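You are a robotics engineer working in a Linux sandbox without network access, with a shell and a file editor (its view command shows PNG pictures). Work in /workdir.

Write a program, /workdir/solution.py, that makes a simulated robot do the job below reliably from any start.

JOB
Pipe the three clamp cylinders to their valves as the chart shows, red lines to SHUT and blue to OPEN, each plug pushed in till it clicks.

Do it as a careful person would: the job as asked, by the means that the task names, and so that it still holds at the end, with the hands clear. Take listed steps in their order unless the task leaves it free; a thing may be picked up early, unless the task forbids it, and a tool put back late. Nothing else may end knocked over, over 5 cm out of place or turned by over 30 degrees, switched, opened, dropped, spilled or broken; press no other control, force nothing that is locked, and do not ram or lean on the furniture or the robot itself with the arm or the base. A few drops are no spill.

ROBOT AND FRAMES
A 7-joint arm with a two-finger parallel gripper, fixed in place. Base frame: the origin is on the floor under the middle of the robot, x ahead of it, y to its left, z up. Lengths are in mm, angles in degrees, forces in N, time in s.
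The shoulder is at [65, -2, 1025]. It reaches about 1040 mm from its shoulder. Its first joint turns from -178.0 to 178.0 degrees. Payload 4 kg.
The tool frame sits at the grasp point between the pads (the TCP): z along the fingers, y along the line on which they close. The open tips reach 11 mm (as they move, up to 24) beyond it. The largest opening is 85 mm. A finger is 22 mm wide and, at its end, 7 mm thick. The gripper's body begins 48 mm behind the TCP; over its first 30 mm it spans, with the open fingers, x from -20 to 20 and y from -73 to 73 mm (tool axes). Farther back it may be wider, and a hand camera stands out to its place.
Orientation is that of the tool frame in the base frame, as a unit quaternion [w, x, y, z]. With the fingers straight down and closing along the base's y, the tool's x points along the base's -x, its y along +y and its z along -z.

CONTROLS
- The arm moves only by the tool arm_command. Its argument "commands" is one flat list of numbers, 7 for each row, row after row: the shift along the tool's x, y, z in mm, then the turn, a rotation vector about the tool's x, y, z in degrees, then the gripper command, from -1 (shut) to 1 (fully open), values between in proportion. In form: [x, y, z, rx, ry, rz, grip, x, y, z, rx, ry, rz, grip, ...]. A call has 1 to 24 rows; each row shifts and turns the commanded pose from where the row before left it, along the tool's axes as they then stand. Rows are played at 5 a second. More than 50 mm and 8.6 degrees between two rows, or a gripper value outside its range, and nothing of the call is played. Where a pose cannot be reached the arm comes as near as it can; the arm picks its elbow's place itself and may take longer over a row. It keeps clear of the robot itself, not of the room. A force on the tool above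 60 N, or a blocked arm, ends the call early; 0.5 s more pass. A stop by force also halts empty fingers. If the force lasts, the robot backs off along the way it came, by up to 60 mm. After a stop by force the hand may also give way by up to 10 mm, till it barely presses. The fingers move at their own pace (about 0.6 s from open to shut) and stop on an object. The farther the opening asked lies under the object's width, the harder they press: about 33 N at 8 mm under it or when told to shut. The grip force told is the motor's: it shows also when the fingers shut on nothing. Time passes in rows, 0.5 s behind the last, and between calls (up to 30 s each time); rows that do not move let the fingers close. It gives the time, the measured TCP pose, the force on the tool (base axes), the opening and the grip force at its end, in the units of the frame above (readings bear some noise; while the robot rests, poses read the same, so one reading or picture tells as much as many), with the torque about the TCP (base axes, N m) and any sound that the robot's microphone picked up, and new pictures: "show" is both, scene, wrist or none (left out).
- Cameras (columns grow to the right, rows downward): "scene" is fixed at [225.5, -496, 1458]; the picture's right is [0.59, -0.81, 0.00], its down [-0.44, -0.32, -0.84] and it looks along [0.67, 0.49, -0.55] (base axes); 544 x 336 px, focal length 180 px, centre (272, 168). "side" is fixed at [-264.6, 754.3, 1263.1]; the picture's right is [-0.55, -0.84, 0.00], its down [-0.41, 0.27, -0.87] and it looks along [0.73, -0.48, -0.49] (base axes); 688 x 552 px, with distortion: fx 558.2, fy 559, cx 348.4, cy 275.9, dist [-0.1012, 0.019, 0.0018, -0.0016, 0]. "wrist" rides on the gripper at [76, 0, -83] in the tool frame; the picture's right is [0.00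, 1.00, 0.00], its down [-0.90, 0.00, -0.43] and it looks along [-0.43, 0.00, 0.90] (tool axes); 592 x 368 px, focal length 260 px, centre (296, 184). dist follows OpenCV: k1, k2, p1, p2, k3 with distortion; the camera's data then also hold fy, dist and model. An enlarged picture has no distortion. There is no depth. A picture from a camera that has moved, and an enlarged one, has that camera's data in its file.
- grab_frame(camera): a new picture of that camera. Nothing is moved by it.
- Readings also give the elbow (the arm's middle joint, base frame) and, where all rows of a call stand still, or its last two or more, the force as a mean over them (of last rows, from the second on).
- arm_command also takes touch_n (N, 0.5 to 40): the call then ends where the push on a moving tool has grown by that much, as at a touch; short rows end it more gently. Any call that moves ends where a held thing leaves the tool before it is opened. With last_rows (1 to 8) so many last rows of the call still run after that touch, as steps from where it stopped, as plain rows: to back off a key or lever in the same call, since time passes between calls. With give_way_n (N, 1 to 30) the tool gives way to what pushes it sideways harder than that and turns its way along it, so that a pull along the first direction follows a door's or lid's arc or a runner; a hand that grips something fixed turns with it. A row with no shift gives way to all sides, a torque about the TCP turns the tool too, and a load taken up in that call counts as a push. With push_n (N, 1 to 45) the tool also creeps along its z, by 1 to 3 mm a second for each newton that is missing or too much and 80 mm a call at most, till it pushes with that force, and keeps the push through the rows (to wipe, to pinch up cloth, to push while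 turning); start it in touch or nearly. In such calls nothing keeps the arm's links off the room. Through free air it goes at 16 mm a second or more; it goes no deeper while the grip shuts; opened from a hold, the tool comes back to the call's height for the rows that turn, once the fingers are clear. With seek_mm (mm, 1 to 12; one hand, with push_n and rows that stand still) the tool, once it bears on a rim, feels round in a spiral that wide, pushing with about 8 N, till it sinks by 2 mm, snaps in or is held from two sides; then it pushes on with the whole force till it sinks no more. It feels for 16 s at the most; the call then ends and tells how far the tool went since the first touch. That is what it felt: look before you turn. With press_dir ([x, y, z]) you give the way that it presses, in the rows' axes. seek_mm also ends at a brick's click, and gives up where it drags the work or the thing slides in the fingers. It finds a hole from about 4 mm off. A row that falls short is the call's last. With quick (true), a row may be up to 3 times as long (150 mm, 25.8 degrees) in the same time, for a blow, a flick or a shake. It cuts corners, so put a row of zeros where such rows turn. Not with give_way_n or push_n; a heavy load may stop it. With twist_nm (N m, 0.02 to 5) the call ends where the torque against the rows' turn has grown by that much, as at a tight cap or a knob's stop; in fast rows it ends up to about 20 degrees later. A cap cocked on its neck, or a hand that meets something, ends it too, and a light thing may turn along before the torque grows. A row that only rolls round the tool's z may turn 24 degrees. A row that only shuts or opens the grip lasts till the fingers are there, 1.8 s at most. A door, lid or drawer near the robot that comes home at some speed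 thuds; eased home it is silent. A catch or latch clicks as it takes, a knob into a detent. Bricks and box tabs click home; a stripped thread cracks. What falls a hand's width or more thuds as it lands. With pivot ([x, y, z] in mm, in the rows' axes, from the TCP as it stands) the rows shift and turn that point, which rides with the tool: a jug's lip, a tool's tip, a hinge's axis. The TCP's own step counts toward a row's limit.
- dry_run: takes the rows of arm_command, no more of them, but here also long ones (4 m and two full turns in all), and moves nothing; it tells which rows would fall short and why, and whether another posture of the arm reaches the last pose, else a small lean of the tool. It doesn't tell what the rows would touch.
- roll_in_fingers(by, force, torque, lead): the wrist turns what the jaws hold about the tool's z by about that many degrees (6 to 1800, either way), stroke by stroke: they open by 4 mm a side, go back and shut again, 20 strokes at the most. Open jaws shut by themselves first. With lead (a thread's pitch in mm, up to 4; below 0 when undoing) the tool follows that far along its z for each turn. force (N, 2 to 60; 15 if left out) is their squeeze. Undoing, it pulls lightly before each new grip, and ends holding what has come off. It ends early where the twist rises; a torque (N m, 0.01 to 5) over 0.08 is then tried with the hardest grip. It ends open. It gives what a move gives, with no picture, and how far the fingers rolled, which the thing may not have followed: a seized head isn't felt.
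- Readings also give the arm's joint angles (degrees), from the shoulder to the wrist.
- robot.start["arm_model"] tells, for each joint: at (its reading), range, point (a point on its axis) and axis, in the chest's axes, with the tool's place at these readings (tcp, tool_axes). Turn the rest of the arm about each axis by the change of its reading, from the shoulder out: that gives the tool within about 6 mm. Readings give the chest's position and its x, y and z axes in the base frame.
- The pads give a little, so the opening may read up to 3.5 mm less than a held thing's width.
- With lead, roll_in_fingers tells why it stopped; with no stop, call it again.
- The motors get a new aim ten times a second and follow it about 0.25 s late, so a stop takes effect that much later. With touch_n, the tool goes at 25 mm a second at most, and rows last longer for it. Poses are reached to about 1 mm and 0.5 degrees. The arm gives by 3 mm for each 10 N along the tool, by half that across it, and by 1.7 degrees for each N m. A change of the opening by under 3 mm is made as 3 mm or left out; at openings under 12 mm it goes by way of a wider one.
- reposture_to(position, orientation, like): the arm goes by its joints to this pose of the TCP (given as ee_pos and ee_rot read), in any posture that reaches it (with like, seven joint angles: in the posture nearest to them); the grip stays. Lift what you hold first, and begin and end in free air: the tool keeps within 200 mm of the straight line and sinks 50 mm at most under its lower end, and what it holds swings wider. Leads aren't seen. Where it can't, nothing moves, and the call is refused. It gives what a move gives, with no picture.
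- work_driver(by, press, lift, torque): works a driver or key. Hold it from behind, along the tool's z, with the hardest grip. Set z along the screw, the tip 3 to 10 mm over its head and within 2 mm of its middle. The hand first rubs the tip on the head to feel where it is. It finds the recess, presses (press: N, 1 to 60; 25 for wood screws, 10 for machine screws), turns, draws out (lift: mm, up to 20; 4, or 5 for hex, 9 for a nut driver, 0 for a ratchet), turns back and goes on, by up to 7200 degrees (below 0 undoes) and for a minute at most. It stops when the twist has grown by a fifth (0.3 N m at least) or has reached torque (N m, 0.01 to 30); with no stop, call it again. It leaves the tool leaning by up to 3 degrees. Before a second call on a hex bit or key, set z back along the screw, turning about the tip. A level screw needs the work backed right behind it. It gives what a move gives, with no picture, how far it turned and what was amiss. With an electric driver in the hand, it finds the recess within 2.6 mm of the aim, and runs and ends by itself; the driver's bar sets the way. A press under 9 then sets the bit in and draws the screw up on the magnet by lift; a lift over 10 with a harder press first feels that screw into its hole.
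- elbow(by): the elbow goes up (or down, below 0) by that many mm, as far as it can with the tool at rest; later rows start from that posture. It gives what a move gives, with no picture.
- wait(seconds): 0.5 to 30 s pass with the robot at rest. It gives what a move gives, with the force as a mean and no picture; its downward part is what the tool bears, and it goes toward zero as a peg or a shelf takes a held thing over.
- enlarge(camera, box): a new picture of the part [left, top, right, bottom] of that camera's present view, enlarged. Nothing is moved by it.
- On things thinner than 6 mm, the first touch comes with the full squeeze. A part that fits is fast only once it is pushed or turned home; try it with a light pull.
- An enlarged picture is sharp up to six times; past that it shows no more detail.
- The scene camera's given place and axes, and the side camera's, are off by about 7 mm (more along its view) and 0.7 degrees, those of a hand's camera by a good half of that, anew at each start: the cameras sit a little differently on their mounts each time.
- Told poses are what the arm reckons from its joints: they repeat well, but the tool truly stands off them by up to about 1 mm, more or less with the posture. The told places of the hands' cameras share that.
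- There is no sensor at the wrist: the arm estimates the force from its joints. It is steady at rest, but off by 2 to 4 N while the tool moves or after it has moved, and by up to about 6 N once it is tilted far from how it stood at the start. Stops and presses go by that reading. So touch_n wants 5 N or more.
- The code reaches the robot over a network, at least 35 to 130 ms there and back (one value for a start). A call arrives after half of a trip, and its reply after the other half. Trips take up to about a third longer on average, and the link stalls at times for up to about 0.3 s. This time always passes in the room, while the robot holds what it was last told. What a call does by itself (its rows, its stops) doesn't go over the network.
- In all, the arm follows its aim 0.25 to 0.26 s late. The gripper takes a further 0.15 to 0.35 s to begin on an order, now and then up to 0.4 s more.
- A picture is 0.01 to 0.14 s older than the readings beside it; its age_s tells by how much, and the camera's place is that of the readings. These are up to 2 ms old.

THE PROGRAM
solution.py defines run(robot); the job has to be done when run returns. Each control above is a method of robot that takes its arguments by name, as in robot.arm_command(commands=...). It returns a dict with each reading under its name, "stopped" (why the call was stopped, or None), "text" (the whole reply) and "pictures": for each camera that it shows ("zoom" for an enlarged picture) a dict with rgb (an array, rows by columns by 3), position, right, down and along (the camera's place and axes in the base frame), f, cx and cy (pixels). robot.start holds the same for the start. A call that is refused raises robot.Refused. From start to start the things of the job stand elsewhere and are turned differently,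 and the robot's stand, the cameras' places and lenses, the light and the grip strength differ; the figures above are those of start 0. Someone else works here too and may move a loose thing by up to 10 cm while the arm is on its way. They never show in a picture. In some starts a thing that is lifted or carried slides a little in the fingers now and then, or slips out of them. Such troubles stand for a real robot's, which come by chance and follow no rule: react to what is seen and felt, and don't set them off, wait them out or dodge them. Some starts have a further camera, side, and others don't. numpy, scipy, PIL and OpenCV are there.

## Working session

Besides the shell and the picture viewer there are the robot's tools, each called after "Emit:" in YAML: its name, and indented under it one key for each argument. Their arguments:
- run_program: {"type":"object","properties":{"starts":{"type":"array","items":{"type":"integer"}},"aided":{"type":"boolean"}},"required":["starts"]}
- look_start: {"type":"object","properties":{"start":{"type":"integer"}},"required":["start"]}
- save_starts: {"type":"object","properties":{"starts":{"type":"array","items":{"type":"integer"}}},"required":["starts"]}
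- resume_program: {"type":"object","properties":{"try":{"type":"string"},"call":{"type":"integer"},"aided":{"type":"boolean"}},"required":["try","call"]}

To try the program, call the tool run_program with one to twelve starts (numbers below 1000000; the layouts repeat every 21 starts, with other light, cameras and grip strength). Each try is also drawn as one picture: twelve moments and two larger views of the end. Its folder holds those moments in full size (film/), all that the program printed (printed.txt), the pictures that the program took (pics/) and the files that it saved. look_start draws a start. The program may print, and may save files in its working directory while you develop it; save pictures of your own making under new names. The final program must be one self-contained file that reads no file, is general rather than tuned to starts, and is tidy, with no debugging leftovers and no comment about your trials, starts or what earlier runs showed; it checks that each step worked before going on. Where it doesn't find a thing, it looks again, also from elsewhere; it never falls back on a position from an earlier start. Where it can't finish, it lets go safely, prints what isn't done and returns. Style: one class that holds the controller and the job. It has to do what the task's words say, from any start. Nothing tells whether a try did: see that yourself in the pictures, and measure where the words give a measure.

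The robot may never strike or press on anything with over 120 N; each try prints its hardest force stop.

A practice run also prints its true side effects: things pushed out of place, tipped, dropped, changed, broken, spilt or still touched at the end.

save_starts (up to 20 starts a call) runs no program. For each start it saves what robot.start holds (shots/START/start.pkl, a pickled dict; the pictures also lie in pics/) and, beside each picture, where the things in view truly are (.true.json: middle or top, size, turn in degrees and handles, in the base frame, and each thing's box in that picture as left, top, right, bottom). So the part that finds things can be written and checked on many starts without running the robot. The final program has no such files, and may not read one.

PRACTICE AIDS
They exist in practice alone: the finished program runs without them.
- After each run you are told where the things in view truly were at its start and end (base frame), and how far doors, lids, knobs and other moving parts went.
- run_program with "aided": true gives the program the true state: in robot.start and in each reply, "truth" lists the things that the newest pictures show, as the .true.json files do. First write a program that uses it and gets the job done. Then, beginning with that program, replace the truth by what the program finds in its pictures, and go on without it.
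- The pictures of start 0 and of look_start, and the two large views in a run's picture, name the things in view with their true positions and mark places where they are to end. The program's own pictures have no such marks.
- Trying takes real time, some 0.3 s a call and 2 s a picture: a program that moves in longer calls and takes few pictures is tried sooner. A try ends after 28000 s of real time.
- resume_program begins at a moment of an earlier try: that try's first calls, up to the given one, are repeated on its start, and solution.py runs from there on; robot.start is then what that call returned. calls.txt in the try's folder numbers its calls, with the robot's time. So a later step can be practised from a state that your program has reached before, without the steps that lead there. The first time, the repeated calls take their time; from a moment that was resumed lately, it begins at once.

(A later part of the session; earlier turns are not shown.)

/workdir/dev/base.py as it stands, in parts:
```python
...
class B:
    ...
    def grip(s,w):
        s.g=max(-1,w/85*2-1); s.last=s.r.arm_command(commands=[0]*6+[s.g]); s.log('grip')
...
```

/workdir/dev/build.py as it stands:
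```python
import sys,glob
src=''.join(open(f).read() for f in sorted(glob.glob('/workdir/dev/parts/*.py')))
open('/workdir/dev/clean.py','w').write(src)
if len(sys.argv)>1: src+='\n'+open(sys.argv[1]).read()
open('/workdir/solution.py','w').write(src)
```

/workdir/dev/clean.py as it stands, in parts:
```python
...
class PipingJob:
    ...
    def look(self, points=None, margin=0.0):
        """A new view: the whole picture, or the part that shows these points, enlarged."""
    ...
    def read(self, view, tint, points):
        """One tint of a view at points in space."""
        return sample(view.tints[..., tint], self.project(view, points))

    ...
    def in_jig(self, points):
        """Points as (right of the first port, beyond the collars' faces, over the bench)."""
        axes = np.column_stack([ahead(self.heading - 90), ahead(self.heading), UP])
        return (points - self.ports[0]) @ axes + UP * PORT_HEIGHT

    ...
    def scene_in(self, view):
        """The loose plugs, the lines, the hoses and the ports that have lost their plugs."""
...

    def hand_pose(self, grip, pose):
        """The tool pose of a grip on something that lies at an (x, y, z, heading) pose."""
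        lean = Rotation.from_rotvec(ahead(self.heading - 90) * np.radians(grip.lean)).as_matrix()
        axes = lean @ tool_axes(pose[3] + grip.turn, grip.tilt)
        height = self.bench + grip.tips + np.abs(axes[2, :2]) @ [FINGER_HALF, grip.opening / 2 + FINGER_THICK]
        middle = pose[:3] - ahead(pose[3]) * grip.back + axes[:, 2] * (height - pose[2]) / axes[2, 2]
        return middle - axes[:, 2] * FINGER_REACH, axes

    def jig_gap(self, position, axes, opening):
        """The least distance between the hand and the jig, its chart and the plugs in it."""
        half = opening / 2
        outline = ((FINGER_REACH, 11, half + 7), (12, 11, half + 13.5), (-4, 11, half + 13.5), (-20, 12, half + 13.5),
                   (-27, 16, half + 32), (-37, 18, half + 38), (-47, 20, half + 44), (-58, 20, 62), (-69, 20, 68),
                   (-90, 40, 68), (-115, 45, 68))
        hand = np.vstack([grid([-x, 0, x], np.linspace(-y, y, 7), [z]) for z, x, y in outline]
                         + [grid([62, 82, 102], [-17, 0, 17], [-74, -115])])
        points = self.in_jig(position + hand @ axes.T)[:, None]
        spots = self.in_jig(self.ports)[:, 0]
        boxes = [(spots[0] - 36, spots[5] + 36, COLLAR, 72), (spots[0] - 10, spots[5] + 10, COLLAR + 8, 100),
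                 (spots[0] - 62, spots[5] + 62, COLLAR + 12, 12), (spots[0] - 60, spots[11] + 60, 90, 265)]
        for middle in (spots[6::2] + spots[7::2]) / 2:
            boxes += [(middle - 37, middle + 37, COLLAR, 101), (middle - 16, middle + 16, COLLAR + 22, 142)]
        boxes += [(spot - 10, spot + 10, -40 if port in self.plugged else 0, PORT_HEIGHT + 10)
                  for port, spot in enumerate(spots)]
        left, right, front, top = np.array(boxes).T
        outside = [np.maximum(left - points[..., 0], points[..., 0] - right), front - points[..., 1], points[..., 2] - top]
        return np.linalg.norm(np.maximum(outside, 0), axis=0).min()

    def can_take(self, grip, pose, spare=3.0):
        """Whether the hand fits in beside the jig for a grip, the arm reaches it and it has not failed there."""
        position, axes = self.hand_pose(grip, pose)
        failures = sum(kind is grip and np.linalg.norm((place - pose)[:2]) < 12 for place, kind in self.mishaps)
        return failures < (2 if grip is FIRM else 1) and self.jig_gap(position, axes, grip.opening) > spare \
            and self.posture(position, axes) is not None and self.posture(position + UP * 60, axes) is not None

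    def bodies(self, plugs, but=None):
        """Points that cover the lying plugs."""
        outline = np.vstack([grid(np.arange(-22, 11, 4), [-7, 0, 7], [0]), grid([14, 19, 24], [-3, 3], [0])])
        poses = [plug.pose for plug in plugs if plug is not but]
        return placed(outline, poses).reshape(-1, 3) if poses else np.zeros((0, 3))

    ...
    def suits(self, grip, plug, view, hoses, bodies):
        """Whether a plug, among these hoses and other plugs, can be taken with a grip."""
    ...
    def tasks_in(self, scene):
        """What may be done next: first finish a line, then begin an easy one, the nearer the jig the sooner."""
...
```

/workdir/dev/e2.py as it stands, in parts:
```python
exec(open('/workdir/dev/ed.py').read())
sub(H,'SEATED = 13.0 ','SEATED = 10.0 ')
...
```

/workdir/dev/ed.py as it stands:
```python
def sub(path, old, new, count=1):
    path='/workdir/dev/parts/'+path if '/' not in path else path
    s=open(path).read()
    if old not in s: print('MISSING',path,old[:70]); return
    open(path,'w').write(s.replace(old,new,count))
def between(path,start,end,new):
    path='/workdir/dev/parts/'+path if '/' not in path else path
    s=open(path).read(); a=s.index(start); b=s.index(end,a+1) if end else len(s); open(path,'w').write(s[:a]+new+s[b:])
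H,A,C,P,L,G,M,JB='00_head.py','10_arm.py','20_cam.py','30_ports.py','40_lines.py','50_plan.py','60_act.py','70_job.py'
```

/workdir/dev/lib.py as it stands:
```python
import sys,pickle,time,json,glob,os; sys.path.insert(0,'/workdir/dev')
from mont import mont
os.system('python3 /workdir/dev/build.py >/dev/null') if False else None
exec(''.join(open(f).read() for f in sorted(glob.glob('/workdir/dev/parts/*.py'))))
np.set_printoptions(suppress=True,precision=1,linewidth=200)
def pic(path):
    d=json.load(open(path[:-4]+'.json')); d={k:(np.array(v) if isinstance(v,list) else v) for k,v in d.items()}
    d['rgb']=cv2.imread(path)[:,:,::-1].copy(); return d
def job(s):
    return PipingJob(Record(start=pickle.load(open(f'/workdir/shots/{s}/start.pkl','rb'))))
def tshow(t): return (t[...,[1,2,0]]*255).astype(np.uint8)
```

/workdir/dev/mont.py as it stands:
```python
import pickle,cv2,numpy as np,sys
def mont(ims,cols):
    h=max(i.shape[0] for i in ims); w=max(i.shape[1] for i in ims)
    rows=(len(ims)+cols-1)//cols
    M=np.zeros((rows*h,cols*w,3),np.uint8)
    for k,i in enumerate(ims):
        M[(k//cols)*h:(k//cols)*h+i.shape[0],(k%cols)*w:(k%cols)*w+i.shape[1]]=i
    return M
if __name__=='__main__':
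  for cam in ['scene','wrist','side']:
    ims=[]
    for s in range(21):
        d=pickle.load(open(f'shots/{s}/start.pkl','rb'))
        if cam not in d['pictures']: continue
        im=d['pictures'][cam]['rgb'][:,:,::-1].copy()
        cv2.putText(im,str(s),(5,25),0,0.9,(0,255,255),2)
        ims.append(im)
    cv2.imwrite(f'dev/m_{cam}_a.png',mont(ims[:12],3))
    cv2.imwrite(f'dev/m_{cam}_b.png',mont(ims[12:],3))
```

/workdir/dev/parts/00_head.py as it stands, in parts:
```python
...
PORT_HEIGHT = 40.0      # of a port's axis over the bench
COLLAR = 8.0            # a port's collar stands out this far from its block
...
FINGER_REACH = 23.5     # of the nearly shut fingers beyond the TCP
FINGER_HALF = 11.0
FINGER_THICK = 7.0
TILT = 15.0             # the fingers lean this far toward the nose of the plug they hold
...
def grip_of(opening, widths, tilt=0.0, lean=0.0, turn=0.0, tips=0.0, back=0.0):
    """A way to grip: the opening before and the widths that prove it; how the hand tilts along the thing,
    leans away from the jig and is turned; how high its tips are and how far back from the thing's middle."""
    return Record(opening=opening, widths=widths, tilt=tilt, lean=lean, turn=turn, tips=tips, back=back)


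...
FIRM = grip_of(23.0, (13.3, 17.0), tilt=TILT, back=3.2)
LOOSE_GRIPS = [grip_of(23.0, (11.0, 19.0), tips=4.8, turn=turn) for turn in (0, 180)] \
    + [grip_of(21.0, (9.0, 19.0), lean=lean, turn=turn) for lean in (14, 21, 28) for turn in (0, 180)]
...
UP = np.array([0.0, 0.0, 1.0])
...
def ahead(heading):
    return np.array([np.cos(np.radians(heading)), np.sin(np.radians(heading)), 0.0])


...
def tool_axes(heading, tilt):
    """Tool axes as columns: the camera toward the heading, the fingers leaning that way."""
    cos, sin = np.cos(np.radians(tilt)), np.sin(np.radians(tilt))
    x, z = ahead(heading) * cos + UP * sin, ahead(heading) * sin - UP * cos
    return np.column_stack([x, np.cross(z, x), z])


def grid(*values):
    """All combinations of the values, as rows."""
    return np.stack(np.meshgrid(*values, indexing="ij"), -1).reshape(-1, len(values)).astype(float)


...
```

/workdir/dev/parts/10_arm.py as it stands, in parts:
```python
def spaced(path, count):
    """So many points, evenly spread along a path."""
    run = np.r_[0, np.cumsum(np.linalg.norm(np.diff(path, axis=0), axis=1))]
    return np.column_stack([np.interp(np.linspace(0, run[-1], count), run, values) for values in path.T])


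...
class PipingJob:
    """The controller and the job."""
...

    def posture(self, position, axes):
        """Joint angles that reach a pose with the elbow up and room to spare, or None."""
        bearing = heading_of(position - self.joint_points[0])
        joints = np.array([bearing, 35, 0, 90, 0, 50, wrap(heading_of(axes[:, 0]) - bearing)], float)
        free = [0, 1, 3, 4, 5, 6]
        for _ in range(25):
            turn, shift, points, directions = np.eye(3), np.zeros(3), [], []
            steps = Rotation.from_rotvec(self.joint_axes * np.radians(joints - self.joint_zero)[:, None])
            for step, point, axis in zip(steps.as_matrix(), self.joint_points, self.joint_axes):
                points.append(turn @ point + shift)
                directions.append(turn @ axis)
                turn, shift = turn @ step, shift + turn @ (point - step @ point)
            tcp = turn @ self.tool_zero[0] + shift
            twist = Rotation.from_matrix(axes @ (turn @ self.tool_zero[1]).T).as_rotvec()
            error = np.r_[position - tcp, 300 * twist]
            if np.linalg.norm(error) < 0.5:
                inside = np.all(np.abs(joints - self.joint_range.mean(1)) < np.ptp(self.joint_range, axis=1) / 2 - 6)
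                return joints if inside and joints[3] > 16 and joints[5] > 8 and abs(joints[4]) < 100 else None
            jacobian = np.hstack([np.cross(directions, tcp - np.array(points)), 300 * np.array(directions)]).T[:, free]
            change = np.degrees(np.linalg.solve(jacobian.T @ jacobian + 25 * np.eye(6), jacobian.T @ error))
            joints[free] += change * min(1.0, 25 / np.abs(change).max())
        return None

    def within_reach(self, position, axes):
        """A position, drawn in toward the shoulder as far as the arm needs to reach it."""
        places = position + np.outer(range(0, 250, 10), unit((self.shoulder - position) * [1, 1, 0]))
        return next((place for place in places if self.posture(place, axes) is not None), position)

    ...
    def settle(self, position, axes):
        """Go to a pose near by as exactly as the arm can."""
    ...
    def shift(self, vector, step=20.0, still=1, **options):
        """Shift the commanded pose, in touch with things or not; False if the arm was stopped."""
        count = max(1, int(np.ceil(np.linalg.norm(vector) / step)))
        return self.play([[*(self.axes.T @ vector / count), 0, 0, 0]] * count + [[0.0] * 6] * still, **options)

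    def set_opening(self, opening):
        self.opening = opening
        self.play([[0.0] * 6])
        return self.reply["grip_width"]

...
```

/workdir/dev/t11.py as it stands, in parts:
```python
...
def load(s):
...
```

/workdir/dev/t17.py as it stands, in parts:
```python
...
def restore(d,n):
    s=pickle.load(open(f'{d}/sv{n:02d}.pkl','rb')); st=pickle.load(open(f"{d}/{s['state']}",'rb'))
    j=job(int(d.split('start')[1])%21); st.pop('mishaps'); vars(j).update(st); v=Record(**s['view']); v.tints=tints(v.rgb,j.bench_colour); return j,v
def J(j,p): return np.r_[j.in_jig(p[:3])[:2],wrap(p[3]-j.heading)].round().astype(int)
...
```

View /workdir/dev/v.png

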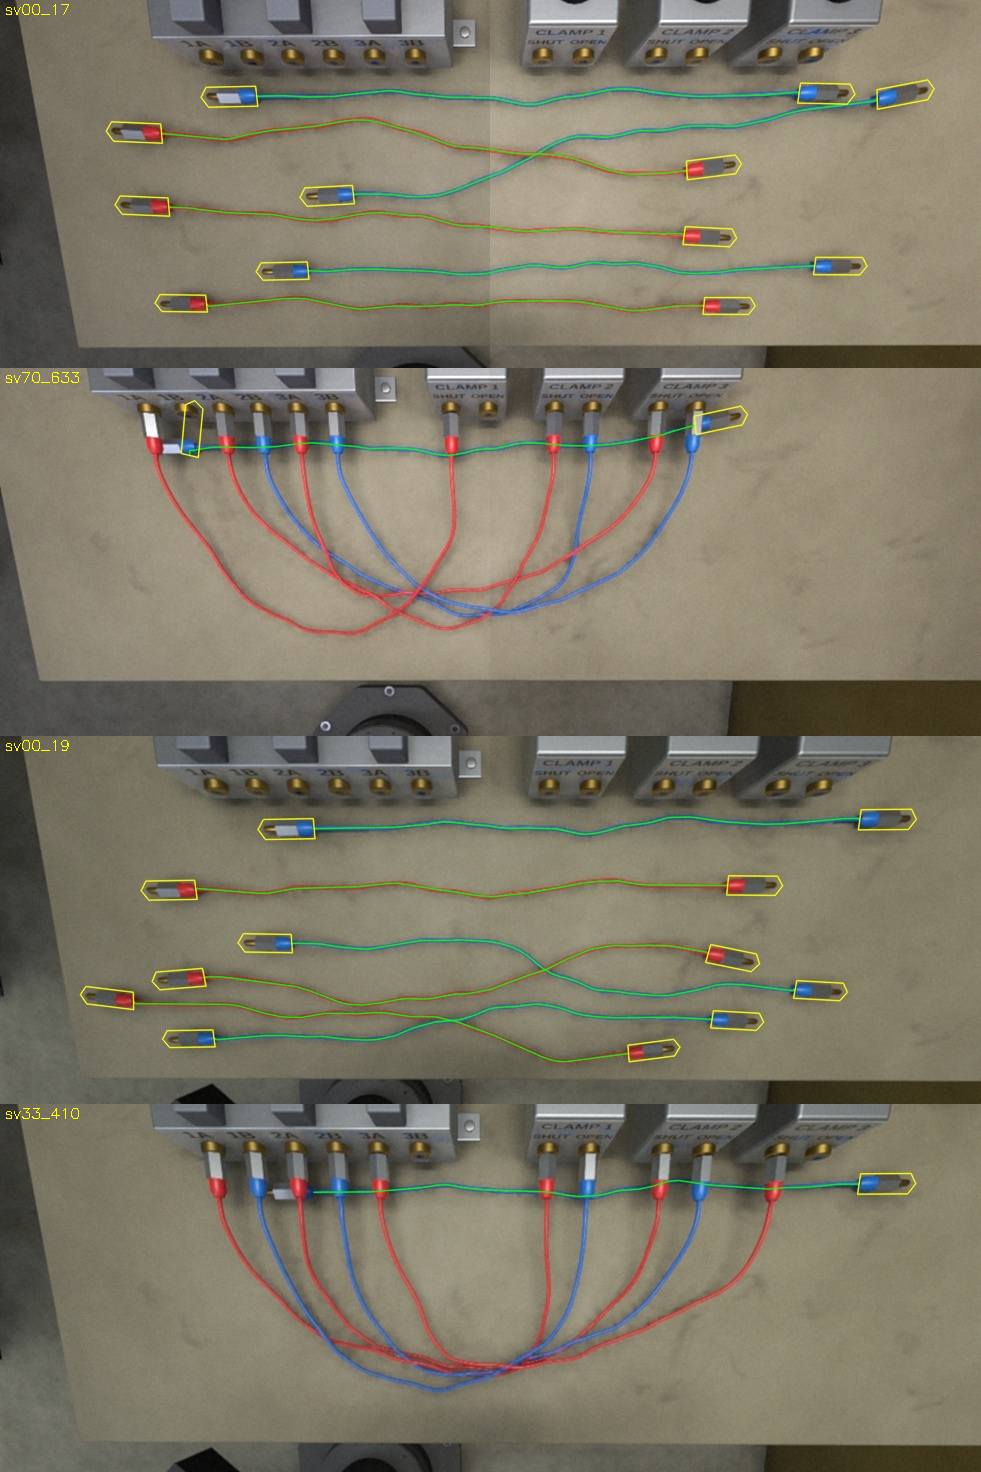

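```bash
cd /workdir; cat dev/t17.py; grep -E "^ *(>|<) (take|best_move|close_look|lower)|line|reach" runs/017_start7/log.txt | head -32 | cut -c1-160; grep -E "^ *(>|<) (take|best_move|close_look|lower)|line|reach" runs/017_start2/log.txt | sed -n 7,16p | cut -c1-160
```

```text
exec(open('dev/lib.py').read())
def restore(d,n):
    s=pickle.load(open(f'{d}/sv{n:02d}.pkl','rb')); st=pickle.load(open(f"{d}/{s['state']}",'rb'))
    j=job(int(d.split('start')[1])%21); st.pop('mishaps'); vars(j).update(st); v=Record(**s['view']); v.tints=tints(v.rgb,j.bench_colour); return j,v
def J(j,p): return np.r_[j.in_jig(p[:3])[:2],wrap(p[3]-j.heading)].round().astype(int)
def dry(j,v,draw=False):
    t=time.time(); sc=j.scene_in(v); t1=time.time()-t; out=[]
    if j.work_area is None or j.work_area[1][1]<0:
        spots=j.in_jig(np.vstack([j.ports,*(e.pose[:3] for e in sc.plugs)]))[:,:2]; j.work_area=spots.min(0)-[5,0],spots.max(0)+[60,50]
    j.plug_in=lambda s,k,h: out.append(f'PLUG {J(j,k.plug.pose)}->{k.port}')
    def sh(s,k,m): g=m.hold.grip; out.append(f'MOVE {J(j,k.plug.pose)} by {"plug" if m.hold.plug is k.plug else "mate" if m.hold.plug else "hose"+str(J(j,m.hold.pose))} l{g.lean:.0f} t{g.turn:.0f} rest {J(j,m.rest)} w{m.worth:.0f}')
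    j.shift_line=sh; j.work_on(sc)
    return f'{len(sc.plugs)} {sc.emptied} m{min([l.margin for l in sc.lines],default=0):.0f} {out} {t1:.1f} {time.time()-t-t1:.1f}',sc
if __name__=='__main__':
    for d,ns in (('runs/014_start0',(1,2,4,5,10,12,13,16)),('runs/015_start5',(1,3,5,14)),('runs/015_start1',(1,2,9)),('runs/015_start15',(1,)),('runs/015_start9',(1,))):
        for n in ns: print(d[-7:],n,dry(*restore(d,n))[0])
   line R[ 493 -225  -90]s1.42 R[ -78 -221   89]s1.31 m46 L533
   line R[464 -85 -83]s1.43 R[-101  -51   87]s1.32 m47 L532
   line R[-104 -121   87]s1.34 R[ 467 -153  -93]s1.46 m47 L532
   line B[  32 -187   91]s1.35 B[ 604 -184  -90]s1.31 m39 L533
   line B[  84 -112   93]s1.41 B[643 -18 -80]s1.37 m40 L532
   line B[ -5 -18  91]s1.41 B[567 -17 -91]s1.42 m46 L532
   line R[ -77 -221   89]s1.29 R[ 494 -225  -89]s1.43 m54 L533
   line R[ 467 -153  -93]s1.45 R[-104 -121   86]s1.30 m55 L532
   line R[464 -85 -82]s1.46 R[-101  -51   87]s1.30 m55 L532
   line B[ 604 -184  -89]s1.37 B[  32 -187   89]s1.35 m48 L532
   line B[567 -17 -90]s1.43 B[ -5 -18  91]s1.42 m54 L532
   line B[  84 -111   93]s1.43 B[643 -18 -79]s1.34 m48 L533
  > take  FIRM@[  84 -111   93] (#33)
   < close_look  FIRM@[  84 -111   93] None
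   line R[ 493 -225  -90]s1.46 R[ -78 -221   89]s1.32 m54 L532
   line R[464 -85 -82]s1.48 R[-101  -51   87]s1.30 m55 L532
   line R[-104 -121   87]s1.33 R[ 467 -153  -93]s1.49 m55 L532
   line B[  32 -188   91]s1.30 B[ 603 -183  -89]s1.35 m48 L532
   line B[643 -18 -80]s1.37 B[  84 -111   93]s1.41 m48 L533
   line B[566 -17 -90]s1.42 B[ -5 -18  91]s1.44 m54 L531
  > take  FIRM@[  84 -111   93] (#39)
   < close_look  FIRM@[  84 -111   93] None
   line R[ 493 -225  -90]s1.44 R[ -78 -221   89]s1.29 m54 L532
   line R[ 467 -153  -93]s1.44 R[-104 -121   87]s1.29 m55 L532
   line R[465 -85 -82]s1.47 R[-101  -51   87]s1.29 m55 L532
   line B[ 603 -184  -91]s1.37 B[  32 -187   89]s1.35 m48 L532
   line B[  84 -111   93]s1.38 B[643 -18 -80]s1.37 m49 L533
   line B[ -5 -18  91]s1.41 B[567 -17 -90]s1.46 m54 L533
  > take  FIRM@[465 -85 -82] (#45)
   < close_look  FIRM@[465 -85 -82] [464 -86 -83]
   > lower FIRM [464 -86 -83] (#47)
   < lower True
   line R[ 484 -142 -101]s1.44 R[ -75 -164   95]s1.35 m54 L531
   line R[498 -71 -90]s1.47 R[-74 -77  91]s1.37 m55 L533
   line R[-151 -184   83]s1.28 R[ 411 -237  -82]s1.56 m51 L532
   line B[  17 -128   89]s1.35 B[ 577 -174  -93]s1.37 m45 L532
   line B[ 495 -205  -93]s1.39 B[ -72 -226   91]s1.32 m48 L532
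   line B[ 47 -21  91]s1.55 B[619 -11 -89]s1.40 m54 L532
 < best_move  task B[ 47 -21  91]s1.55->3 m54 22.0 None
  > take  FIRM@[498 -71 -90] (#35)
   < close_look  FIRM@[498 -71 -90] [496 -71 -90]
   > lower FIRM [496 -71 -90] (#37)
```

```bash
cd /workdir; cat > dev/t21.py <<'EOF'
exec(open('dev/t17.py').read().split("if __name__")[0])
for d in ('runs/017_start7','runs/017_start2'):
    j,v=restore(d,1); sc=j.scene_in(v); print(d,j.work_area)
    for p in sc.plugs:
        if j.in_jig(p.pose[:3])[1]<-30: continue
        print(J(j,p.pose),'dist',np.linalg.norm((p.pose[:3]-j.shoulder)[:2]).round())
        for g in [FIRM]+LOOSE_GRIPS:
            pos,ax=j.hand_pose(g,p.pose)
            print('   ',g.tilt,g.lean,g.turn,'gap',j.jig_gap(pos,ax,g.opening).round(1),'post',j.posture(pos,ax) is not None,j.posture(pos+UP*60,ax) is not None,'suits',j.suits(g,p,v,sc.hoses,j.bodies(sc.plugs,p)))
    for t in j.tasks_in(sc): print(J(j,t.plug.pose),t.port,round(t.price),t.hold is not None)
EOF
python3 dev/t21.py
```

```text
runs/017_start7 (array([-108.8, -225.3]), array([702.9,  50.1]))
[567 -17 -90] dist 771.0
    15.0 0.0 0.0 gap 0.0 post True False suits False
    0.0 0.0 0 gap 0.0 post False False suits False
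    0.0 0.0 180 gap 0.0 post False False suits False
    0.0 14 0 gap 0.0 post True True suits False
    0.0 14 180 gap 0.0 post True True suits False
    0.0 21 0 gap 0.0 post True True suits False
    0.0 21 180 gap 0.0 post True True suits False
    0.0 28 0 gap 10.8 post True True suits False
    0.0 28 180 gap 10.8 post True True suits False
[ -5 -18  91] dist 604.0
    15.0 0.0 0.0 gap 0.0 post True True suits False
    0.0 0.0 0 gap 0.0 post True True suits False
    0.0 0.0 180 gap 0.0 post True True suits False
    0.0 14 0 gap 0.0 post True True suits False
    0.0 14 180 gap 0.0 post True True suits False
    0.0 21 0 gap 0.0 post True True suits False
    0.0 21 180 gap 0.0 post True True suits False
    0.0 28 0 gap 3.0 post False True suits False
    0.0 28 180 gap 3.0 post False True suits False
[643 -18 -79] dist 820.0
    15.0 0.0 0.0 gap 14.3 post False False suits False
    0.0 0.0 0 gap 47.1 post False False suits False
    0.0 0.0 180 gap 28.4 post False False suits False
    0.0 14 0 gap 52.0 post False False suits False
    0.0 14 180 gap 50.1 post False False suits False
    0.0 21 0 gap 56.1 post False False suits False
    0.0 21 180 gap 56.1 post False False suits False
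    0.0 28 0 gap 63.5 post True True suits True
    0.0 28 180 gap 63.5 post True True suits True
[  84 -111   93] 3 96 True
[464 -85 -82] 8 108 True
[-101  -51   87] 4 109 True
[ -5 -18  91] 1 116 False
[567 -17 -90] 9 120 False
[643 -18 -79] 9 147 False
[ 467 -153  -93] 8 184 True
[-104 -121   86] 2 186 True
[  32 -187   89] 3 208 True
[ 604 -184  -89] 9 208 True
[ -77 -221   89] 2 269 True
[ 494 -225  -89] 8 269 True
runs/017_start2 (array([-156.1, -237.5]), array([678.3,  50. ]))
[ 47 -21  91] dist 501.0
    15.0 0.0 0.0 gap 0.0 post True True suits False
    0.0 0.0 0 gap 0.0 post True True suits False
    0.0 0.0 180 gap 0.0 post True True suits False
    0.0 14 0 gap 0.0 post True True suits False
    0.0 14 180 gap 0.0 post True True suits False
    0.0 21 0 gap 2.6 post False True suits False
    0.0 21 180 gap 2.6 post False True suits False
    0.0 28 0 gap 5.9 post False False suits False
    0.0 28 180 gap 5.9 post False False suits False
[619 -11 -89] dist 813.0
    15.0 0.0 0.0 gap 1.6 post False False suits False
    0.0 0.0 0 gap 33.5 post False False suits False
    0.0 0.0 180 gap 3.1 post False False suits False
    0.0 14 0 gap 39.7 post False False suits False
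    0.0 14 180 gap 26.3 post False False suits False
    0.0 21 0 gap 45.2 post False False suits False
    0.0 21 180 gap 38.7 post False False suits False
    0.0 28 0 gap 51.5 post False False suits False
    0.0 28 180 gap 51.2 post False False suits False
[ 47 -21  91] 3 98 False
[498 -71 -90] 8 99 True
[-74 -77  91] 2 101 True
[619 -11 -89] 9 107 False
[  17 -128   89] 3 154 True
[ 577 -174  -93] 9 156 True
[ 484 -142 -101] 8 187 True
[ -75 -164   95] 2 188 True
[ -72 -226   91] 3 214 True
[ 495 -205  -93] 9 218 True
[-151 -184   83] 2 241 True
[ 411 -237  -82] 8 249 True
```

```bash
cd /workdir; grep -A12 "> take  g(t0 l28" runs/017_start7/log.txt | cut -c1-200 | head -30; grep -A16 "> take  g(t0 l21" runs/017_start3/log.txt | cut -c1-150 | head -44; cat > dev/t22.py <<'EOF'
exec(open('dev/t17.py').read().split("if __name__")[0])
src=open('dev/parts/10_arm.py').read(); a=src.index('    def posture'); b=src.index('    def within_reach')
import textwrap
exec(textwrap.dedent(src[a:b]).replace('return joints if inside','return joints if 1 or inside'))
for d in ('runs/017_start7','runs/017_start2'):
    j,v=restore(d,1); sc=j.scene_in(v); print(d,j.work_area)
    for p in sc.plugs:
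        if j.in_jig(p.pose[:3])[1]<-30: continue
        print(J(j,p.pose),'dist',np.linalg.norm((p.pose[:3]-j.shoulder)[:2]).round())
        for lean in (21,30):
          for tilt in (-20,0,20):
            g=grip_of(21,None,tilt=tilt,lean=lean)
            pos,ax=j.hand_pose(g,p.pose)
            print('   ',g.tilt,g.lean,g.turn,'gap',j.jig_gap(pos,ax,g.opening).round(1),'post',posture(j,pos,ax))
EOF
python3 dev/t22.py
```

```text
  > take  g(t0 l28 u0 o21)@[567 -17 -90] (#233)
   #234 19  [510.4 -50.7 100.9] F [ 0. -1.  0.] w 21.2 t 405 J 7 -7 90 -52  stops so far: 6, the hardest at 60 N
   < close_look  g(t0 l28 u0 o21)@[567 -17 -90] [566 -17 -90]
   > lower g(t0 l28 u0 o21) [566 -17 -90] (#235)
    #236 7  [566.1 -29.5  53.3] F [ 0. -1. -0.] w 21.2 t 407 J -8 -19 46 -30  stops so far: 6, the hardest at 60 N
    #237 2  [565.3 -28.7  49.1] F [ 1. -2.  0.] w 21.2 t 408 J -8 -19 46 -30  stops so far: 6, the hardest at 60 N
    #238 2  [565.8 -29.6  49.2] F [ 1. -2. -2.] w 21.2 t 409 J -8 -19 46 -30  stops so far: 6, the hardest at 60 N
    #239 14 6 [566.5 -29.4  28.6] F [ 0. -1. -1.] w 21.2 t 412 J -8 -19 44 -29 row 11: F stops so far: 6, the hardest at 60 N
    #240 2  [566.2 -29.6  29.4] F [ 0. -2. -1.] w 21.2 t 413 J -8 -19 44 -29  stops so far: 6, the hardest at 60 N
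   < lower True
   #241 1  [566.6 -29.6  29.9] F [ 1. -1. -0.] w 0.0 t 414 J -8 -20 44 -28  stops so far: 6, the hardest at 60 N
   #242 1  [566.8 -29.7  29.4] F [ 1. -3. -2.] w 20.8 t 415 J -8 -20 43 -28  stops so far: 6, the hardest at 60 N
 #243 7  [566.6 -29.6 169.9] F [ 1. -2. -1.] w 20.8 t 417 J -6 -18 59 -35  stops so far: 6, the hardest at 60 N
  > take  g(t0 l21 u0 o21)@[ 49 -27  91] (#75)
   #76 18  [ 81.1 -26.6 101. ] F [ 2. -0. -2.] w 21.6 t 128 J -27 24 64 72  
    #77 truth [ -0.3 -10.1  40.5] -42.0 92 in tool [81.2 18.1 60.4]
   < close_look  g(t0 l21 u0 o21)@[ 49 -27  91] [ 49 -27  90]
   > lower g(t0 l21 u0 o21) [ 49 -27  90] (#77)
    #78 6  [ 49.4 -35.9  52.6] F [ 1. -1. -1.] w 21.6 t 130 J -20 48 23 39  
    #79 2  [ 49.1 -34.5  48.8] F [ 1. -2. -1.] w 21.6 t 131 J -20 48 23 39  
    #80 2  [ 50.1 -35.2  47.8] F [ 1. -1. -2.] w 21.6 t 132 J -19 49 22 39  
    #81 2  [ 48.9 -35.   48. ] F [ 0. -1. -2.] w 21.6 t 133 J -19 49 22 39  
    #82 13 6 [ 48.8 -34.3  27.7] F [ 2. -0.  0.] w 21.6 t 136 J -16 50 20 36 row 12: F 
    #83 2  [ 48.6 -34.5  28.8] F [ 2.  1. -1.] w 21.6 t 137 J -17 50 20 37  
   < lower True
   #84 1  [ 48.7 -34.5  28.8] F [ 2. -0. -1.] w 14.4 t 139 J -18 50 20 38  
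  < take [ 49 -27  90]
  > lay_down g(t0 l21 u0 o21) [ 56 -66  70] (#84)
   #85 3  [ 48.9 -34.   49.4] F [ 1.  0. -5.] w 14.4 t 140 J -20 48 24 40  
   #86 5  [ 55.9 -75.8  42.1] F [ 1. -1. -2.] w 14.4 t 142 J -10 44 14 19  
--
  > take  g(t0 l21 u0 o21)@[580 -25 -72] (#112)
   #113 16  [543.6 -44.1 102. ] F [-0. -0. -1.] w 21.2 t 189 J 20 -19 88 -31  
   < close_look  g(t0 l21 u0 o21)@[580 -25 -72] [578 -25 -72]
   > lower g(t0 l21 u0 o21) [578 -25 -72] (#114)
    #115 6  [578.9 -34.7  53.2] F [ 3. -0. -1.] w 21.2 t 191 J 13 -32 52 -11  
    #116 2  [578.5 -33.3  49.5] F [ 2. -1. -2.] w 21.2 t 192 J 13 -33 52 -11  
    #117 14 6 [578.5 -33.4  28.2] F [ 0. -0. -2.] w 21.2 t 195 J 12 -33 50 -10 row 11: F 
    #118 2  [578.5 -33.5  29.4] F [ 0. -0. -3.] w 21.2 t 196 J 12 -33 50 -10  
   < lower True
   #119 1  [578.5 -33.4  29.5] F [ 1. -0. -2.] w 14.4 t 197 J 12 -33 49 -9  
  < take [578 -25 -72]
  > lay_down g(t0 l21 u0 o21) [586 -65 -72] (#119)
   #120 2  [578.5 -33.1  48.5] F [ 1. -2. -2.] w 14.4 t 198 J 12 -33 51 -10  
   #121 5  [586.  -73.6  42.2] F [ 1. -0. -1.] w 14.4 t 200 J 11 -33 48 -6  
   #122 5 7 [585.8 -73.7  31.8] F [ 1. -0. -1.] w 14.4 t 202 J 10 -33 47 -5  
   #123 1  [585.8 -73.6  32.1] F [ 1. -0. -1.] w 21.2 t 203 J 10 -33 47 -5  
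 #124 5  [586.1 -73.9 169.3] F [ 1. -1. -1.] w 21.2 t 204 J 13 -29 62 -13  
runs/017_start7 (array([-108.8, -225.3]), array([702.9,  50.1]))
[567 -17 -90] dist 771.0
    -20 21 0.0 gap 15.5 post None
    0 21 0.0 gap 0.0 post [ -0.5  69.5   0.   41.9 -18.2  54.9 -36.1]
    20 21 0.0 gap 0.0 post [  7.5  60.4   0.   66.9   9.2  24.6 -63.9]
    -20 30 0.0 gap 18.8 post None
    0 30 0.0 gap 14.1 post [ -3.5  65.8   0.   54.9 -33.   43.4 -20.6]
    20 30 0.0 gap 9.4 post [  4.8  58.2   0.   77.  -14.2   9.7 -42.2]
[ -5 -18  91] dist 604.0
    -20 21 0.0 gap 0.9 post [66.9 51.3  0.  90.2 48.3 36.6 26.1]
    0 21 0.0 gap 0.0 post [54.5 46.7  0.  97.8 13.2 15.1 69.4]
    20 21 0.0 gap 0.4 post [ 41.   48.5   0.   97.6 -57.1  25.7 149.4]
    -20 30 0.0 gap 6.0 post [69.1 50.2  0.  99.4 72.9 32.  -3.1]
    0 30 0.0 gap 4.0 post [ 55.6  45.6   0.  107.9 120.3   6.1 -38.6]
    20 30 0.0 gap 3.8 post [ 40.5  47.6   0.  107.3 -97.2  22.4 193.1]
[643 -18 -79] dist 820.0
    -20 21 0.0 gap 84.6 post None
    0 21 0.0 gap 56.1 post None
    20 21 0.0 gap 20.7 post [  0.7  65.4   0.   56.3  -4.8  27.  -34.6]
    -20 30 0.0 gap 85.8 post None
    0 30 0.0 gap 66.1 post [ -7.7  76.6   0.   28.9 -27.8  58.4 -14.7]
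    20 30 0.0 gap 37.1 post [ -2.1  63.3   0.   66.5 -36.5  15.4  -4.6]
runs/017_start2 (array([-156.1, -237.5]), array([678.3,  50. ]))
[ 47 -21  91] dist 501.0
    -20 21 0.0 gap 2.4 post [ 51.6  41.9   0.  118.6  88.6  22.3  -4.1]
    0 21 0.0 gap 2.6 post [ 34.5  39.6   0.  118.5 -70.7   4.  171.6]
    20 21 0.0 gap 1.9 post [ 19.4  44.2   0.  110.3 -61.8  30.8 176.1]
    -20 30 0.0 gap 6.9 post [ 52.7  43.1   0.  127.2 124.9  29.4 -44.9]
    0 30 0.0 gap 6.9 post [ 32.9  40.4   0.  127.6  19.3 -18.4  83.1]
    20 30 0.0 gap 6.3 post [ 16.3  44.6   0.  118.4 -89.2  31.5 209.5]
[619 -11 -89] dist 813.0
    -20 21 0.0 gap 62.6 post None
    0 21 0.0 gap 45.2 post None
    20 21 0.0 gap 16.6 post [ -8.3  65.8   0.   53.8  -7.3  32.1 -34.7]
    -20 30 0.0 gap 64.0 post None
    0 30 0.0 gap 52.0 post [-17.1  81.2   0.   18.2 -28.4  68.1 -19.5]
    20 30 0.0 gap 22.8 post [-11.6  63.8   0.   62.8 -32.3  22.7 -11.7]
```

```bash
cd /workdir; python3 - <<'EOF'
exec(open('dev/lib.py').read())
for f in glob.glob(f'shots/7/pics/*.true.json'):
    T=json.load(open(f)); T=T if isinstance(T,list) else T.get('things',T); print(f,[t['name'] for t in T if 'air' not in t['name']])
    for t in T:
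        if 'air' not in t['name']: print(t)
    print([t for t in T if 'plug' in t['name']][0])
    break
st=pickle.load(open('runs/017_start7/state17.pkl','rb')); print(st['ports'][[0,11]],st['heading'])
EOF
```

```text
shots/7/pics/000_wrist.true.json []
{'name': 'red air plug', 'centre': [232.0, 390.0, 747.0], 'size': [16.0, 14.0, 48.0], 'yaw': 45.0, 'tilt': 90, 'foot_top_z': [736.0, 757.0], 'box': [255, 167, 278, 189]}
[[443.2 492.3 780.8]
 [816.5 119.  781.2]] 45.00054085189383
```

```bash
cd /workdir; cat > dev/t23.py <<'EOF'
exec(open('dev/t17.py').read().split("if __name__")[0])
LAY={D['s']:(D['ports'],D['heading']) for D in pickle.load(open('dev/portdata.pkl','rb'))}
for d in sorted(glob.glob('runs/*_start*')):
    s=int(d.split('start')[1])%21; f=glob.glob(d+'/state*.pkl')
    if f and s not in LAY: st=pickle.load(open(f[0],'rb')); LAY[s]=(st['ports'],st['heading'])
def layout(s):
    j=job(s); j.ports,j.heading=LAY[s]; j.ports=j.ports.copy(); j.ports[:,2]=780; j.bench=740
    P={}
    for f in glob.glob(f'shots/{s}/pics/*.true.json'):
        T=json.load(open(f)); T=T if isinstance(T,list) else T.get('things',T)
        for t in T:
            if 'plug' in t['name']: P[tuple(t['centre'])]=t
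    poses=[]
    for c,t in P.items():
        q=j.in_jig(np.array(c)); h=t['yaw']+90
        out=ahead(j.heading-90)*(1 if q[0]>270 else -1)
        poses.append(np.array([*c,h if ahead(h)@out>0 else h+180]))
    return j,poses
if __name__=='__main__':
  for s in sorted(LAY):
    j,poses=layout(s); out=[]
    for p in poses:
        if not j.can_take(FIRM,p):
            ok=[f"{g.lean:.0f}/{g.tilt:.0f}{'u' if g.turn else ''}" for g in LOOSE_GRIPS if j.can_take(g,p)]
            out.append(f'{J(j,p)} d{np.linalg.norm((p[:3]-j.shoulder)[:2]):.0f} {" ".join(ok)}')
    print(s,len(poses),' | '.join(out))
EOF
python3 dev/t23.py
```

```text
0 10 
1 10 [473 -23 -77] d715 28/0
2 10 
3 10 
4 10 
5 10 [433 -37 -80] d685 21/0 21/0u 28/0 | [643 -58 -85] d798 21/0 21/0u 28/0 28/0u
7 10 [642 -19 -80] d819 28/0 28/0u
9 10 [ 391  -25 -104] d615 21/0 21/0u 28/0 28/0u
12 10 [450 -25 -88] d675 21/0 21/0u 28/0 28/0u
13 10 
14 10 
15 10 
16 10 [481 -24 -85] d606 21/0 21/0u 28/0 | [ 43 -48  71] d480 14/0 14/0u
17 10 
18 10 
19 10 [456 -24 -73] d566 21/0 28/0
20 10 
```

```bash
cd /workdir; cat > dev/e3.py <<'EOF'
exec(open('/workdir/dev/ed.py').read())
between(H,'LOOSE_GRIPS = ','PINCHES','''LOOSE_GRIPS = [grip_of(23.0, (11.0, 19.0), tips=4.8, turn=turn) for turn in (0, 180)] \\
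    + [grip_of(20.5, (9.0, 19.0), tilt=tilt, lean=lean, turn=turn, back=tilt / 5 * (1 if turn else -1))
       for tilt, lean in ((0, 14), (0, 21), (20, 0), (20, 14), (32, 0), (0, 27), (18, 21)) for turn in (0, 180)]
''')
sub(A,'return joints if inside and joints[3] > 16 and joints[5] > 8 and abs(joints[4]) < 100 else None','return joints if inside and joints[3] > 16 else None')
between(G,'        half = opening / 2','    def can_take','''        half = opening / 2
        outline = np.array([(-115, 45, 68), (-90, 40, 68), (-69, 20, 68), (-58, 20, 62), (-47, 20, half + 44),
                            (-37, 18, half + 38), (-27, 16, half + 32), (-20, 12, half + 13.5),
                            (12, FINGER_HALF, half + 13.5), (FINGER_REACH, FINGER_HALF, half + FINGER_THICK)])
        hand = np.vstack([grid([-x, 0, x], np.linspace(-y, y, 7), [z]) for z, x, y in (*outline, *spaced(outline, 20))]
                         + [grid([62, 82, 102], [-17, 0, 17], [-74, -115])])
        points = self.in_jig(position + hand @ axes.T)[:, None]
        spots = self.in_jig(self.ports)[:, 0]
        boxes = [(spots[0] - 36, spots[5] + 36, COLLAR, 0, 72), (spots[0] - 10, spots[5] + 10, COLLAR + 8, 0, 100),
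                 (spots[0] - 62, spots[5] + 62, COLLAR + 12, 0, 12), (spots[0] - 60, spots[11] + 60, 90, 0, 265)]
        for middle in (spots[6::2] + spots[7::2]) / 2:
            boxes += [(middle - 37, middle + 37, COLLAR, 0, 101), (middle - 16, middle + 16, COLLAR + 22, 0, 142)]
        boxes += [(spot - 10, spot + 10, -40 if port in self.plugged else 0, PORT_HEIGHT - 10, PORT_HEIGHT + 10)
                  for port, spot in enumerate(spots)]
        left, right, front, bottom, top = np.array(boxes).T
        outside = [np.maximum(left - points[..., 0], points[..., 0] - right), front - points[..., 1],
                   np.maximum(bottom - points[..., 2], points[..., 2] - top)]
        return np.linalg.norm(np.maximum(outside, 0), axis=0).min()

''')
between(G,'    def hand_pose','    def jig_gap','''    def way_up(self, grip):
        """The direction in which the hand comes to a grip and leaves it."""
        return UP * np.cos(np.radians(grip.lean)) - ahead(self.heading) * np.sin(np.radians(grip.lean))

    def hand_pose(self, grip, pose):
        """The tool pose of a grip on something that lies at an (x, y, z, heading) pose."""
        lean = Rotation.from_rotvec(ahead(self.heading - 90) * np.radians(grip.lean)).as_matrix()
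        axes = lean @ tool_axes(pose[3] + grip.turn, grip.tilt)
        height = self.bench + grip.tips + np.abs(axes[2, :2]) @ [FINGER_HALF, grip.opening / 2 + FINGER_THICK]
        middle = pose[:3] - ahead(pose[3]) * grip.back + axes[:, 2] * (height - pose[2]) / axes[2, 2]
        return middle - axes[:, 2] * FINGER_REACH, axes

''')
between(G,'    def can_take','    def bodies','''    def can_take(self, grip, pose, spare=2.0):
        """Whether the hand fits in beside the jig for a grip, the arm reaches it and it has not failed there."""
        position, axes = self.hand_pose(grip, pose)
        failures = sum(kind is grip and np.linalg.norm((place - pose)[:2]) < 12 for place, kind in self.mishaps)
        return failures < (2 if grip is FIRM else 1) and all(
            self.jig_gap(place, axes, grip.opening) > spare and self.posture(place, axes) is not None
            for place in position + np.outer([0, 20, 60], self.way_up(grip)))

''')
EOF
python3 dev/e3.py; cat > dev/t24.py <<'EOF'
exec(open('dev/t23.py').read().split("if __name__")[0])
for s in (7,2,9,15,5):
    j,_=layout(s); print('layout',s)
    for f in (-12,-17,-22,-30):
        out=[]
        for r in (-120,-60,-20,20,50,90,130,400,430,460,500,530,570,600,640,680):
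            p=np.array([*(j.ports[0]+ahead(j.heading-90)*r+ahead(j.heading)*f-UP*33),j.heading+(90 if r<270 else -90)])
            g=next((g for g in [FIRM]+LOOSE_GRIPS if j.can_take(g,p)),None)
            out.append('-' if g is None else 'F' if g is FIRM else f"{g.lean:.0f}/{g.tilt:.0f}{'u' if g.turn else ''}")
        print(f,*[f'{o:>6}' for o in out])
EOF
python3 dev/t24.py
```

```text
Traceback (most recent call last):
  File "/workdir/dev/t24.py", line 1, in <module>
    exec(open('dev/t23.py').read().split("if __name__")[0])
    ~~~~^^^^^^^^^^^^^^^^^^^^^^^^^^^^^^^^^^^^^^^^^^^^^^^^^^^
  File "<string>", line 1
    exec(open('dev/t17.py').read().split("
                                         ^
SyntaxError: unterminated string literal (detected at line 1)
```

```bash
cd /workdir; python3 - <<'EOF'
s=open('dev/t17.py').read().split("if __name__")[0]
t=open('dev/t23.py').read().split('\n',1)[1].split("if __name__")[0]
open('dev/lib2.py','w').write(s+t)
EOF
sed -i "1s/.*/exec(open('dev\/lib2.py').read())/" dev/t24.py; python3 dev/t24.py
```

```text
layout 7
-12      F    0/0      -      -      -      -      -      -      -   27/0      -      -   27/0   21/0  14/20  14/20
-17      F    0/0      -      -      -      -      -      -      -   27/0      -      -   27/0   21/0  14/20  14/20
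-22      F    0/0   21/0   21/0   21/0   21/0   21/0   21/0   21/0   21/0   21/0   21/0   21/0   21/0  14/20  14/20
-30      F    0/0   14/0   14/0   14/0   14/0   14/0   21/0   21/0   21/0   21/0   21/0   21/0   21/0  14/20  14/20
layout 2
-12      F    0/0      -      -      -      -      -      -      -   27/0      -      -   21/0   27/0  14/20  21/18
-17      F    0/0      -      -      -      -      -      -      -   27/0      -      -   21/0   27/0  14/20  21/18
-22      F    0/0   27/0  21/0u  21/0u  21/0u   21/0   21/0   21/0   21/0   21/0   21/0   14/0  14/20  14/20  14/20
-30      F    0/0   14/0   14/0   14/0   14/0   14/0   21/0   21/0   21/0   21/0   21/0   14/0   21/0  14/20  14/20
layout 9
-12      F    0/0      -      -      -      -      -      -      -   27/0      -      -   14/0   14/0   14/0  14/20
-17      F    0/0      -      -      -      -      -      -      -   27/0      -      -   14/0   14/0      F  14/20
-22      F    0/0   21/0   21/0   21/0   21/0   21/0   21/0   21/0   21/0   21/0   21/0   14/0   14/0      F   21/0
-30      F    0/0   14/0   14/0   14/0   14/0   14/0   21/0   21/0   21/0   21/0   21/0   14/0   14/0      F   21/0
layout 15
-12      F    0/0      -      -      -      -      -      -      -   27/0      -      -   14/0   21/0   21/0  14/20
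-17      F    0/0      -      -      -      -      -      -      -   27/0      -      -   14/0   14/0   21/0  14/20
-22      F    0/0   21/0   21/0   21/0   21/0   21/0   21/0   21/0   21/0   21/0   21/0   14/0   14/0   21/0  14/20
-30      F    0/0   14/0   14/0   14/0   14/0   14/0   21/0   21/0   21/0   21/0   21/0   14/0   14/0   21/0  14/20
layout 5
-12      F    0/0      -      -      -      -      -      -      -   27/0      -      -   14/0   21/0  14/20  14/20
-17      F    0/0      -      -      -      -      -      -      -   27/0      -      -   14/0   21/0  14/20  14/20
-22      F    0/0   21/0   21/0   21/0   21/0   21/0   21/0   21/0   21/0   21/0   21/0   14/0   21/0  14/20  14/20
-30      F    0/0   14/0   14/0   14/0   14/0   14/0   21/0   21/0   21/0   21/0   21/0   14/0   21/0  14/20  14/20
```

```bash
cd /workdir; python3 - <<'EOF'
import pickle,numpy as np
st=pickle.load(open('runs/017_start7/state50.pkl','rb')) if 0 else None
import glob
fs=sorted(glob.glob('runs/017_start7/state*.pkl'),key=lambda f:int(f.split('state')[1][:-4])); print(fs[:6])
st=pickle.load(open(fs[3],'rb'))
R='dict('+','.join(f'{k}=np.array({np.array(st[k]).tolist()})' for k in ('mount','ports','bench_colour'))+f",bench={st['bench']},heading={st['heading']})"
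open('dev/h_x.py','w').write('''
np.set_printoptions(suppress=True,precision=1,linewidth=250)
def run(robot):
    j=PipingJob(robot); vars(j).update('''+R+''')
    port=8; fw=ahead(j.heading); axes=tool_axes(j.heading,TILT); j.opening=0
    def st(t):
        r=j.reply; F=j.force
        print(t,j.in_jig(j.position),'F',round(F@fw),round(F[2]),'w',r['grip_width'],r['gripper_force'],(r['stopped'] or '')[:30],'SNAP' if j.clicked else ''); j.clicked=False
    def tr():
        T=[t for t in robot.grab_frame(camera='wrist')['truth'] if 'plug' in t['name']]
        t=min(T,key=lambda t:np.linalg.norm(t['centre']-j.position)); print('   truth',j.in_jig(np.array(t['centre'])),t['tilt'],t['yaw'])
    st('start'); tr()
    j.set_opening(23); st('open'); tr()
    for back in (16,22,28,36):
        p=j.ports[port]-fw*(14.5+back)-axes@[0,0,17.5]
        j.settle(p,axes); j.set_opening(0); st(f'back {back}'); tr()
        if back<36: j.set_opening(23)
    for k in range(9):
        j.shift(fw*3,step=1.5,still=2); st('push')
    tr(); j.shift(-fw*12); j.set_opening(23); j.shift(-axes[:,2]*50); tr(); j.look(j.ports[port]-fw*20,35)
''')
EOF
python3 dev/build.py dev/h_x.py; sed -n 56,59p runs/017_start7/calls.txt
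```

```text
['runs/017_start7/state17.pkl', 'runs/017_start7/state30.pkl', 'runs/017_start7/state36.pkl', 'runs/017_start7/state42.pkl', 'runs/017_start7/state71.pkl', 'runs/017_start7/state122.pkl']
56 93.5 s arm_command
57 96.1 s arm_command
58 99.2 s arm_command
59 102.5 s arm_command
```

Emit:
resume_program:
  try: "017_start7"
  call: 57
  aided: true

```text
start 7: the program crashed; ended at 96 s after 0 calls; force stops 0; side effects: al red3 b is still touched; picture: runs/018_start7/film.png
truly, at the start (base frame, mm): red air line middle [432.0, 187.0, 743.0]; red air plug middle [232.0, 390.0, 747.0], turned 45.0 degrees; red air plug middle [632.0, -16.0, 747.0], turned 45.0 degrees; red air line middle [474.0, 266.0, 743.0]; red air plug middle [285.0, 479.0, 747.0], turned 42.0 degrees; red air plug middle [664.0, 54.0, 747.0], turned 42.0 degrees; red air line middle [528.0, 319.0, 744.0]; red air plug middle [337.0, 527.0, 747.0], turned 41.0 degrees; red air plug middle [711.0, 103.0, 747.0], turned 52.0 degrees; blue air line middle [536.0, 136.0, 743.0]; blue air plug middle [334.0, 336.0, 747.0], turned 45.0 degrees; blue air plug middle [739.0, -64.0, 747.0], turned 45.0 degrees; blue air line middle [653.0, 190.0, 743.0]; blue air plug middle [424.0, 354.0, 747.0], turned 47.0 degrees; blue air plug middle [884.0, 25.0, 747.0], turned 55.0 degrees; blue air line middle [630.0, 281.0, 743.0]
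truly, at the end (base frame, mm): red air line middle [432.0, 187.0, 743.0]; red air plug middle [232.0, 390.0, 747.0], turned 45.0 degrees; red air plug middle [632.0, -16.0, 747.0], turned 45.0 degrees; red air line middle [475.0, 266.0, 743.0]; red air plug middle [285.0, 479.0, 747.0], turned 42.0 degrees; red air plug middle [664.0, 54.0, 747.0], turned 42.0 degrees; red air line middle [502.0, 288.0, 751.0]; red air plug middle [348.0, 515.0, 747.0], turned 32.0 degrees; red air plug middle [710.0, 205.0, 780.0], turned 136.0 degrees; blue air line middle [536.0, 136.0, 743.0]; blue air plug middle [334.0, 336.0, 747.0], turned 45.0 degrees; blue air plug middle [739.0, -64.0, 747.0], turned 45.0 degrees; blue air line middle [653.0, 190.0, 743.0]; blue air plug middle [424.0, 355.0, 747.0], turned 46.0 degrees; blue air plug middle [884.0, 25.0, 747.0], turned 55.0 degrees; blue air line middle [630.0, 281.0, 743.0]
Traceback (most recent call last):
  File "solution.py", line 1232, in run
    j=PipingJob(robot); vars(j).update(dict(mount=np.array([0.39104098603923887, -2.603848366612774, 2.7118127088969337, 0.09358525500192459, -0.1637487303549489, 0.010979244902236417]),ports=np.array([[443.15812893111604, 492.27441257999595, 780.1004540484215], [468.5797227064096, 466.84461122613936, 780.1630504081365], [494.0058920804672, 441.39187075181826, 780.1055304735626], [519.5197439729066, 415.95373621169045, 780.1323128826766], [544.9993213102482, 390.5298351736433, 780.069011375353], [570.4299305547848, 365.07945425724955, 780.0005503317412], [649.6085320032324, 285.757877394532, 780.4069882812943], [675.0839015274182, 260.27786493142827, 780.2627362669714], [720.3544830869961, 215.12953129353193, 780.305975229063], [745.7825962026504, 189.68039342931948, 780.2234371456706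], [790.9609457701035, 144.43517792756586, 780.1945793308656], [816.5121581368721, 119.00232044662253, 780.4801772591927]]),bench_colour=np.array([153.0, 144.0, 124.0]),bench=740.2037335860791,heading=45.00054085189383))
  File "solution.py", line 176, in __init__
    wrist = robot.start["pictures"]["wrist"]
            ~~~~~~~~~~~~~~~~~~~~~~~^^^^^^^^^
KeyError: 'wrist'
```

```bash
cd /workdir; sed -i "s/^    j=PipingJob(robot); vars/    robot.start.setdefault('pictures',{})['wrist']=robot.grab_frame(camera='wrist')['pictures']['wrist']\n    j=PipingJob(robot); vars/" dev/h_x.py; python3 dev/build.py dev/h_x.py
```

```text
(no output)
```

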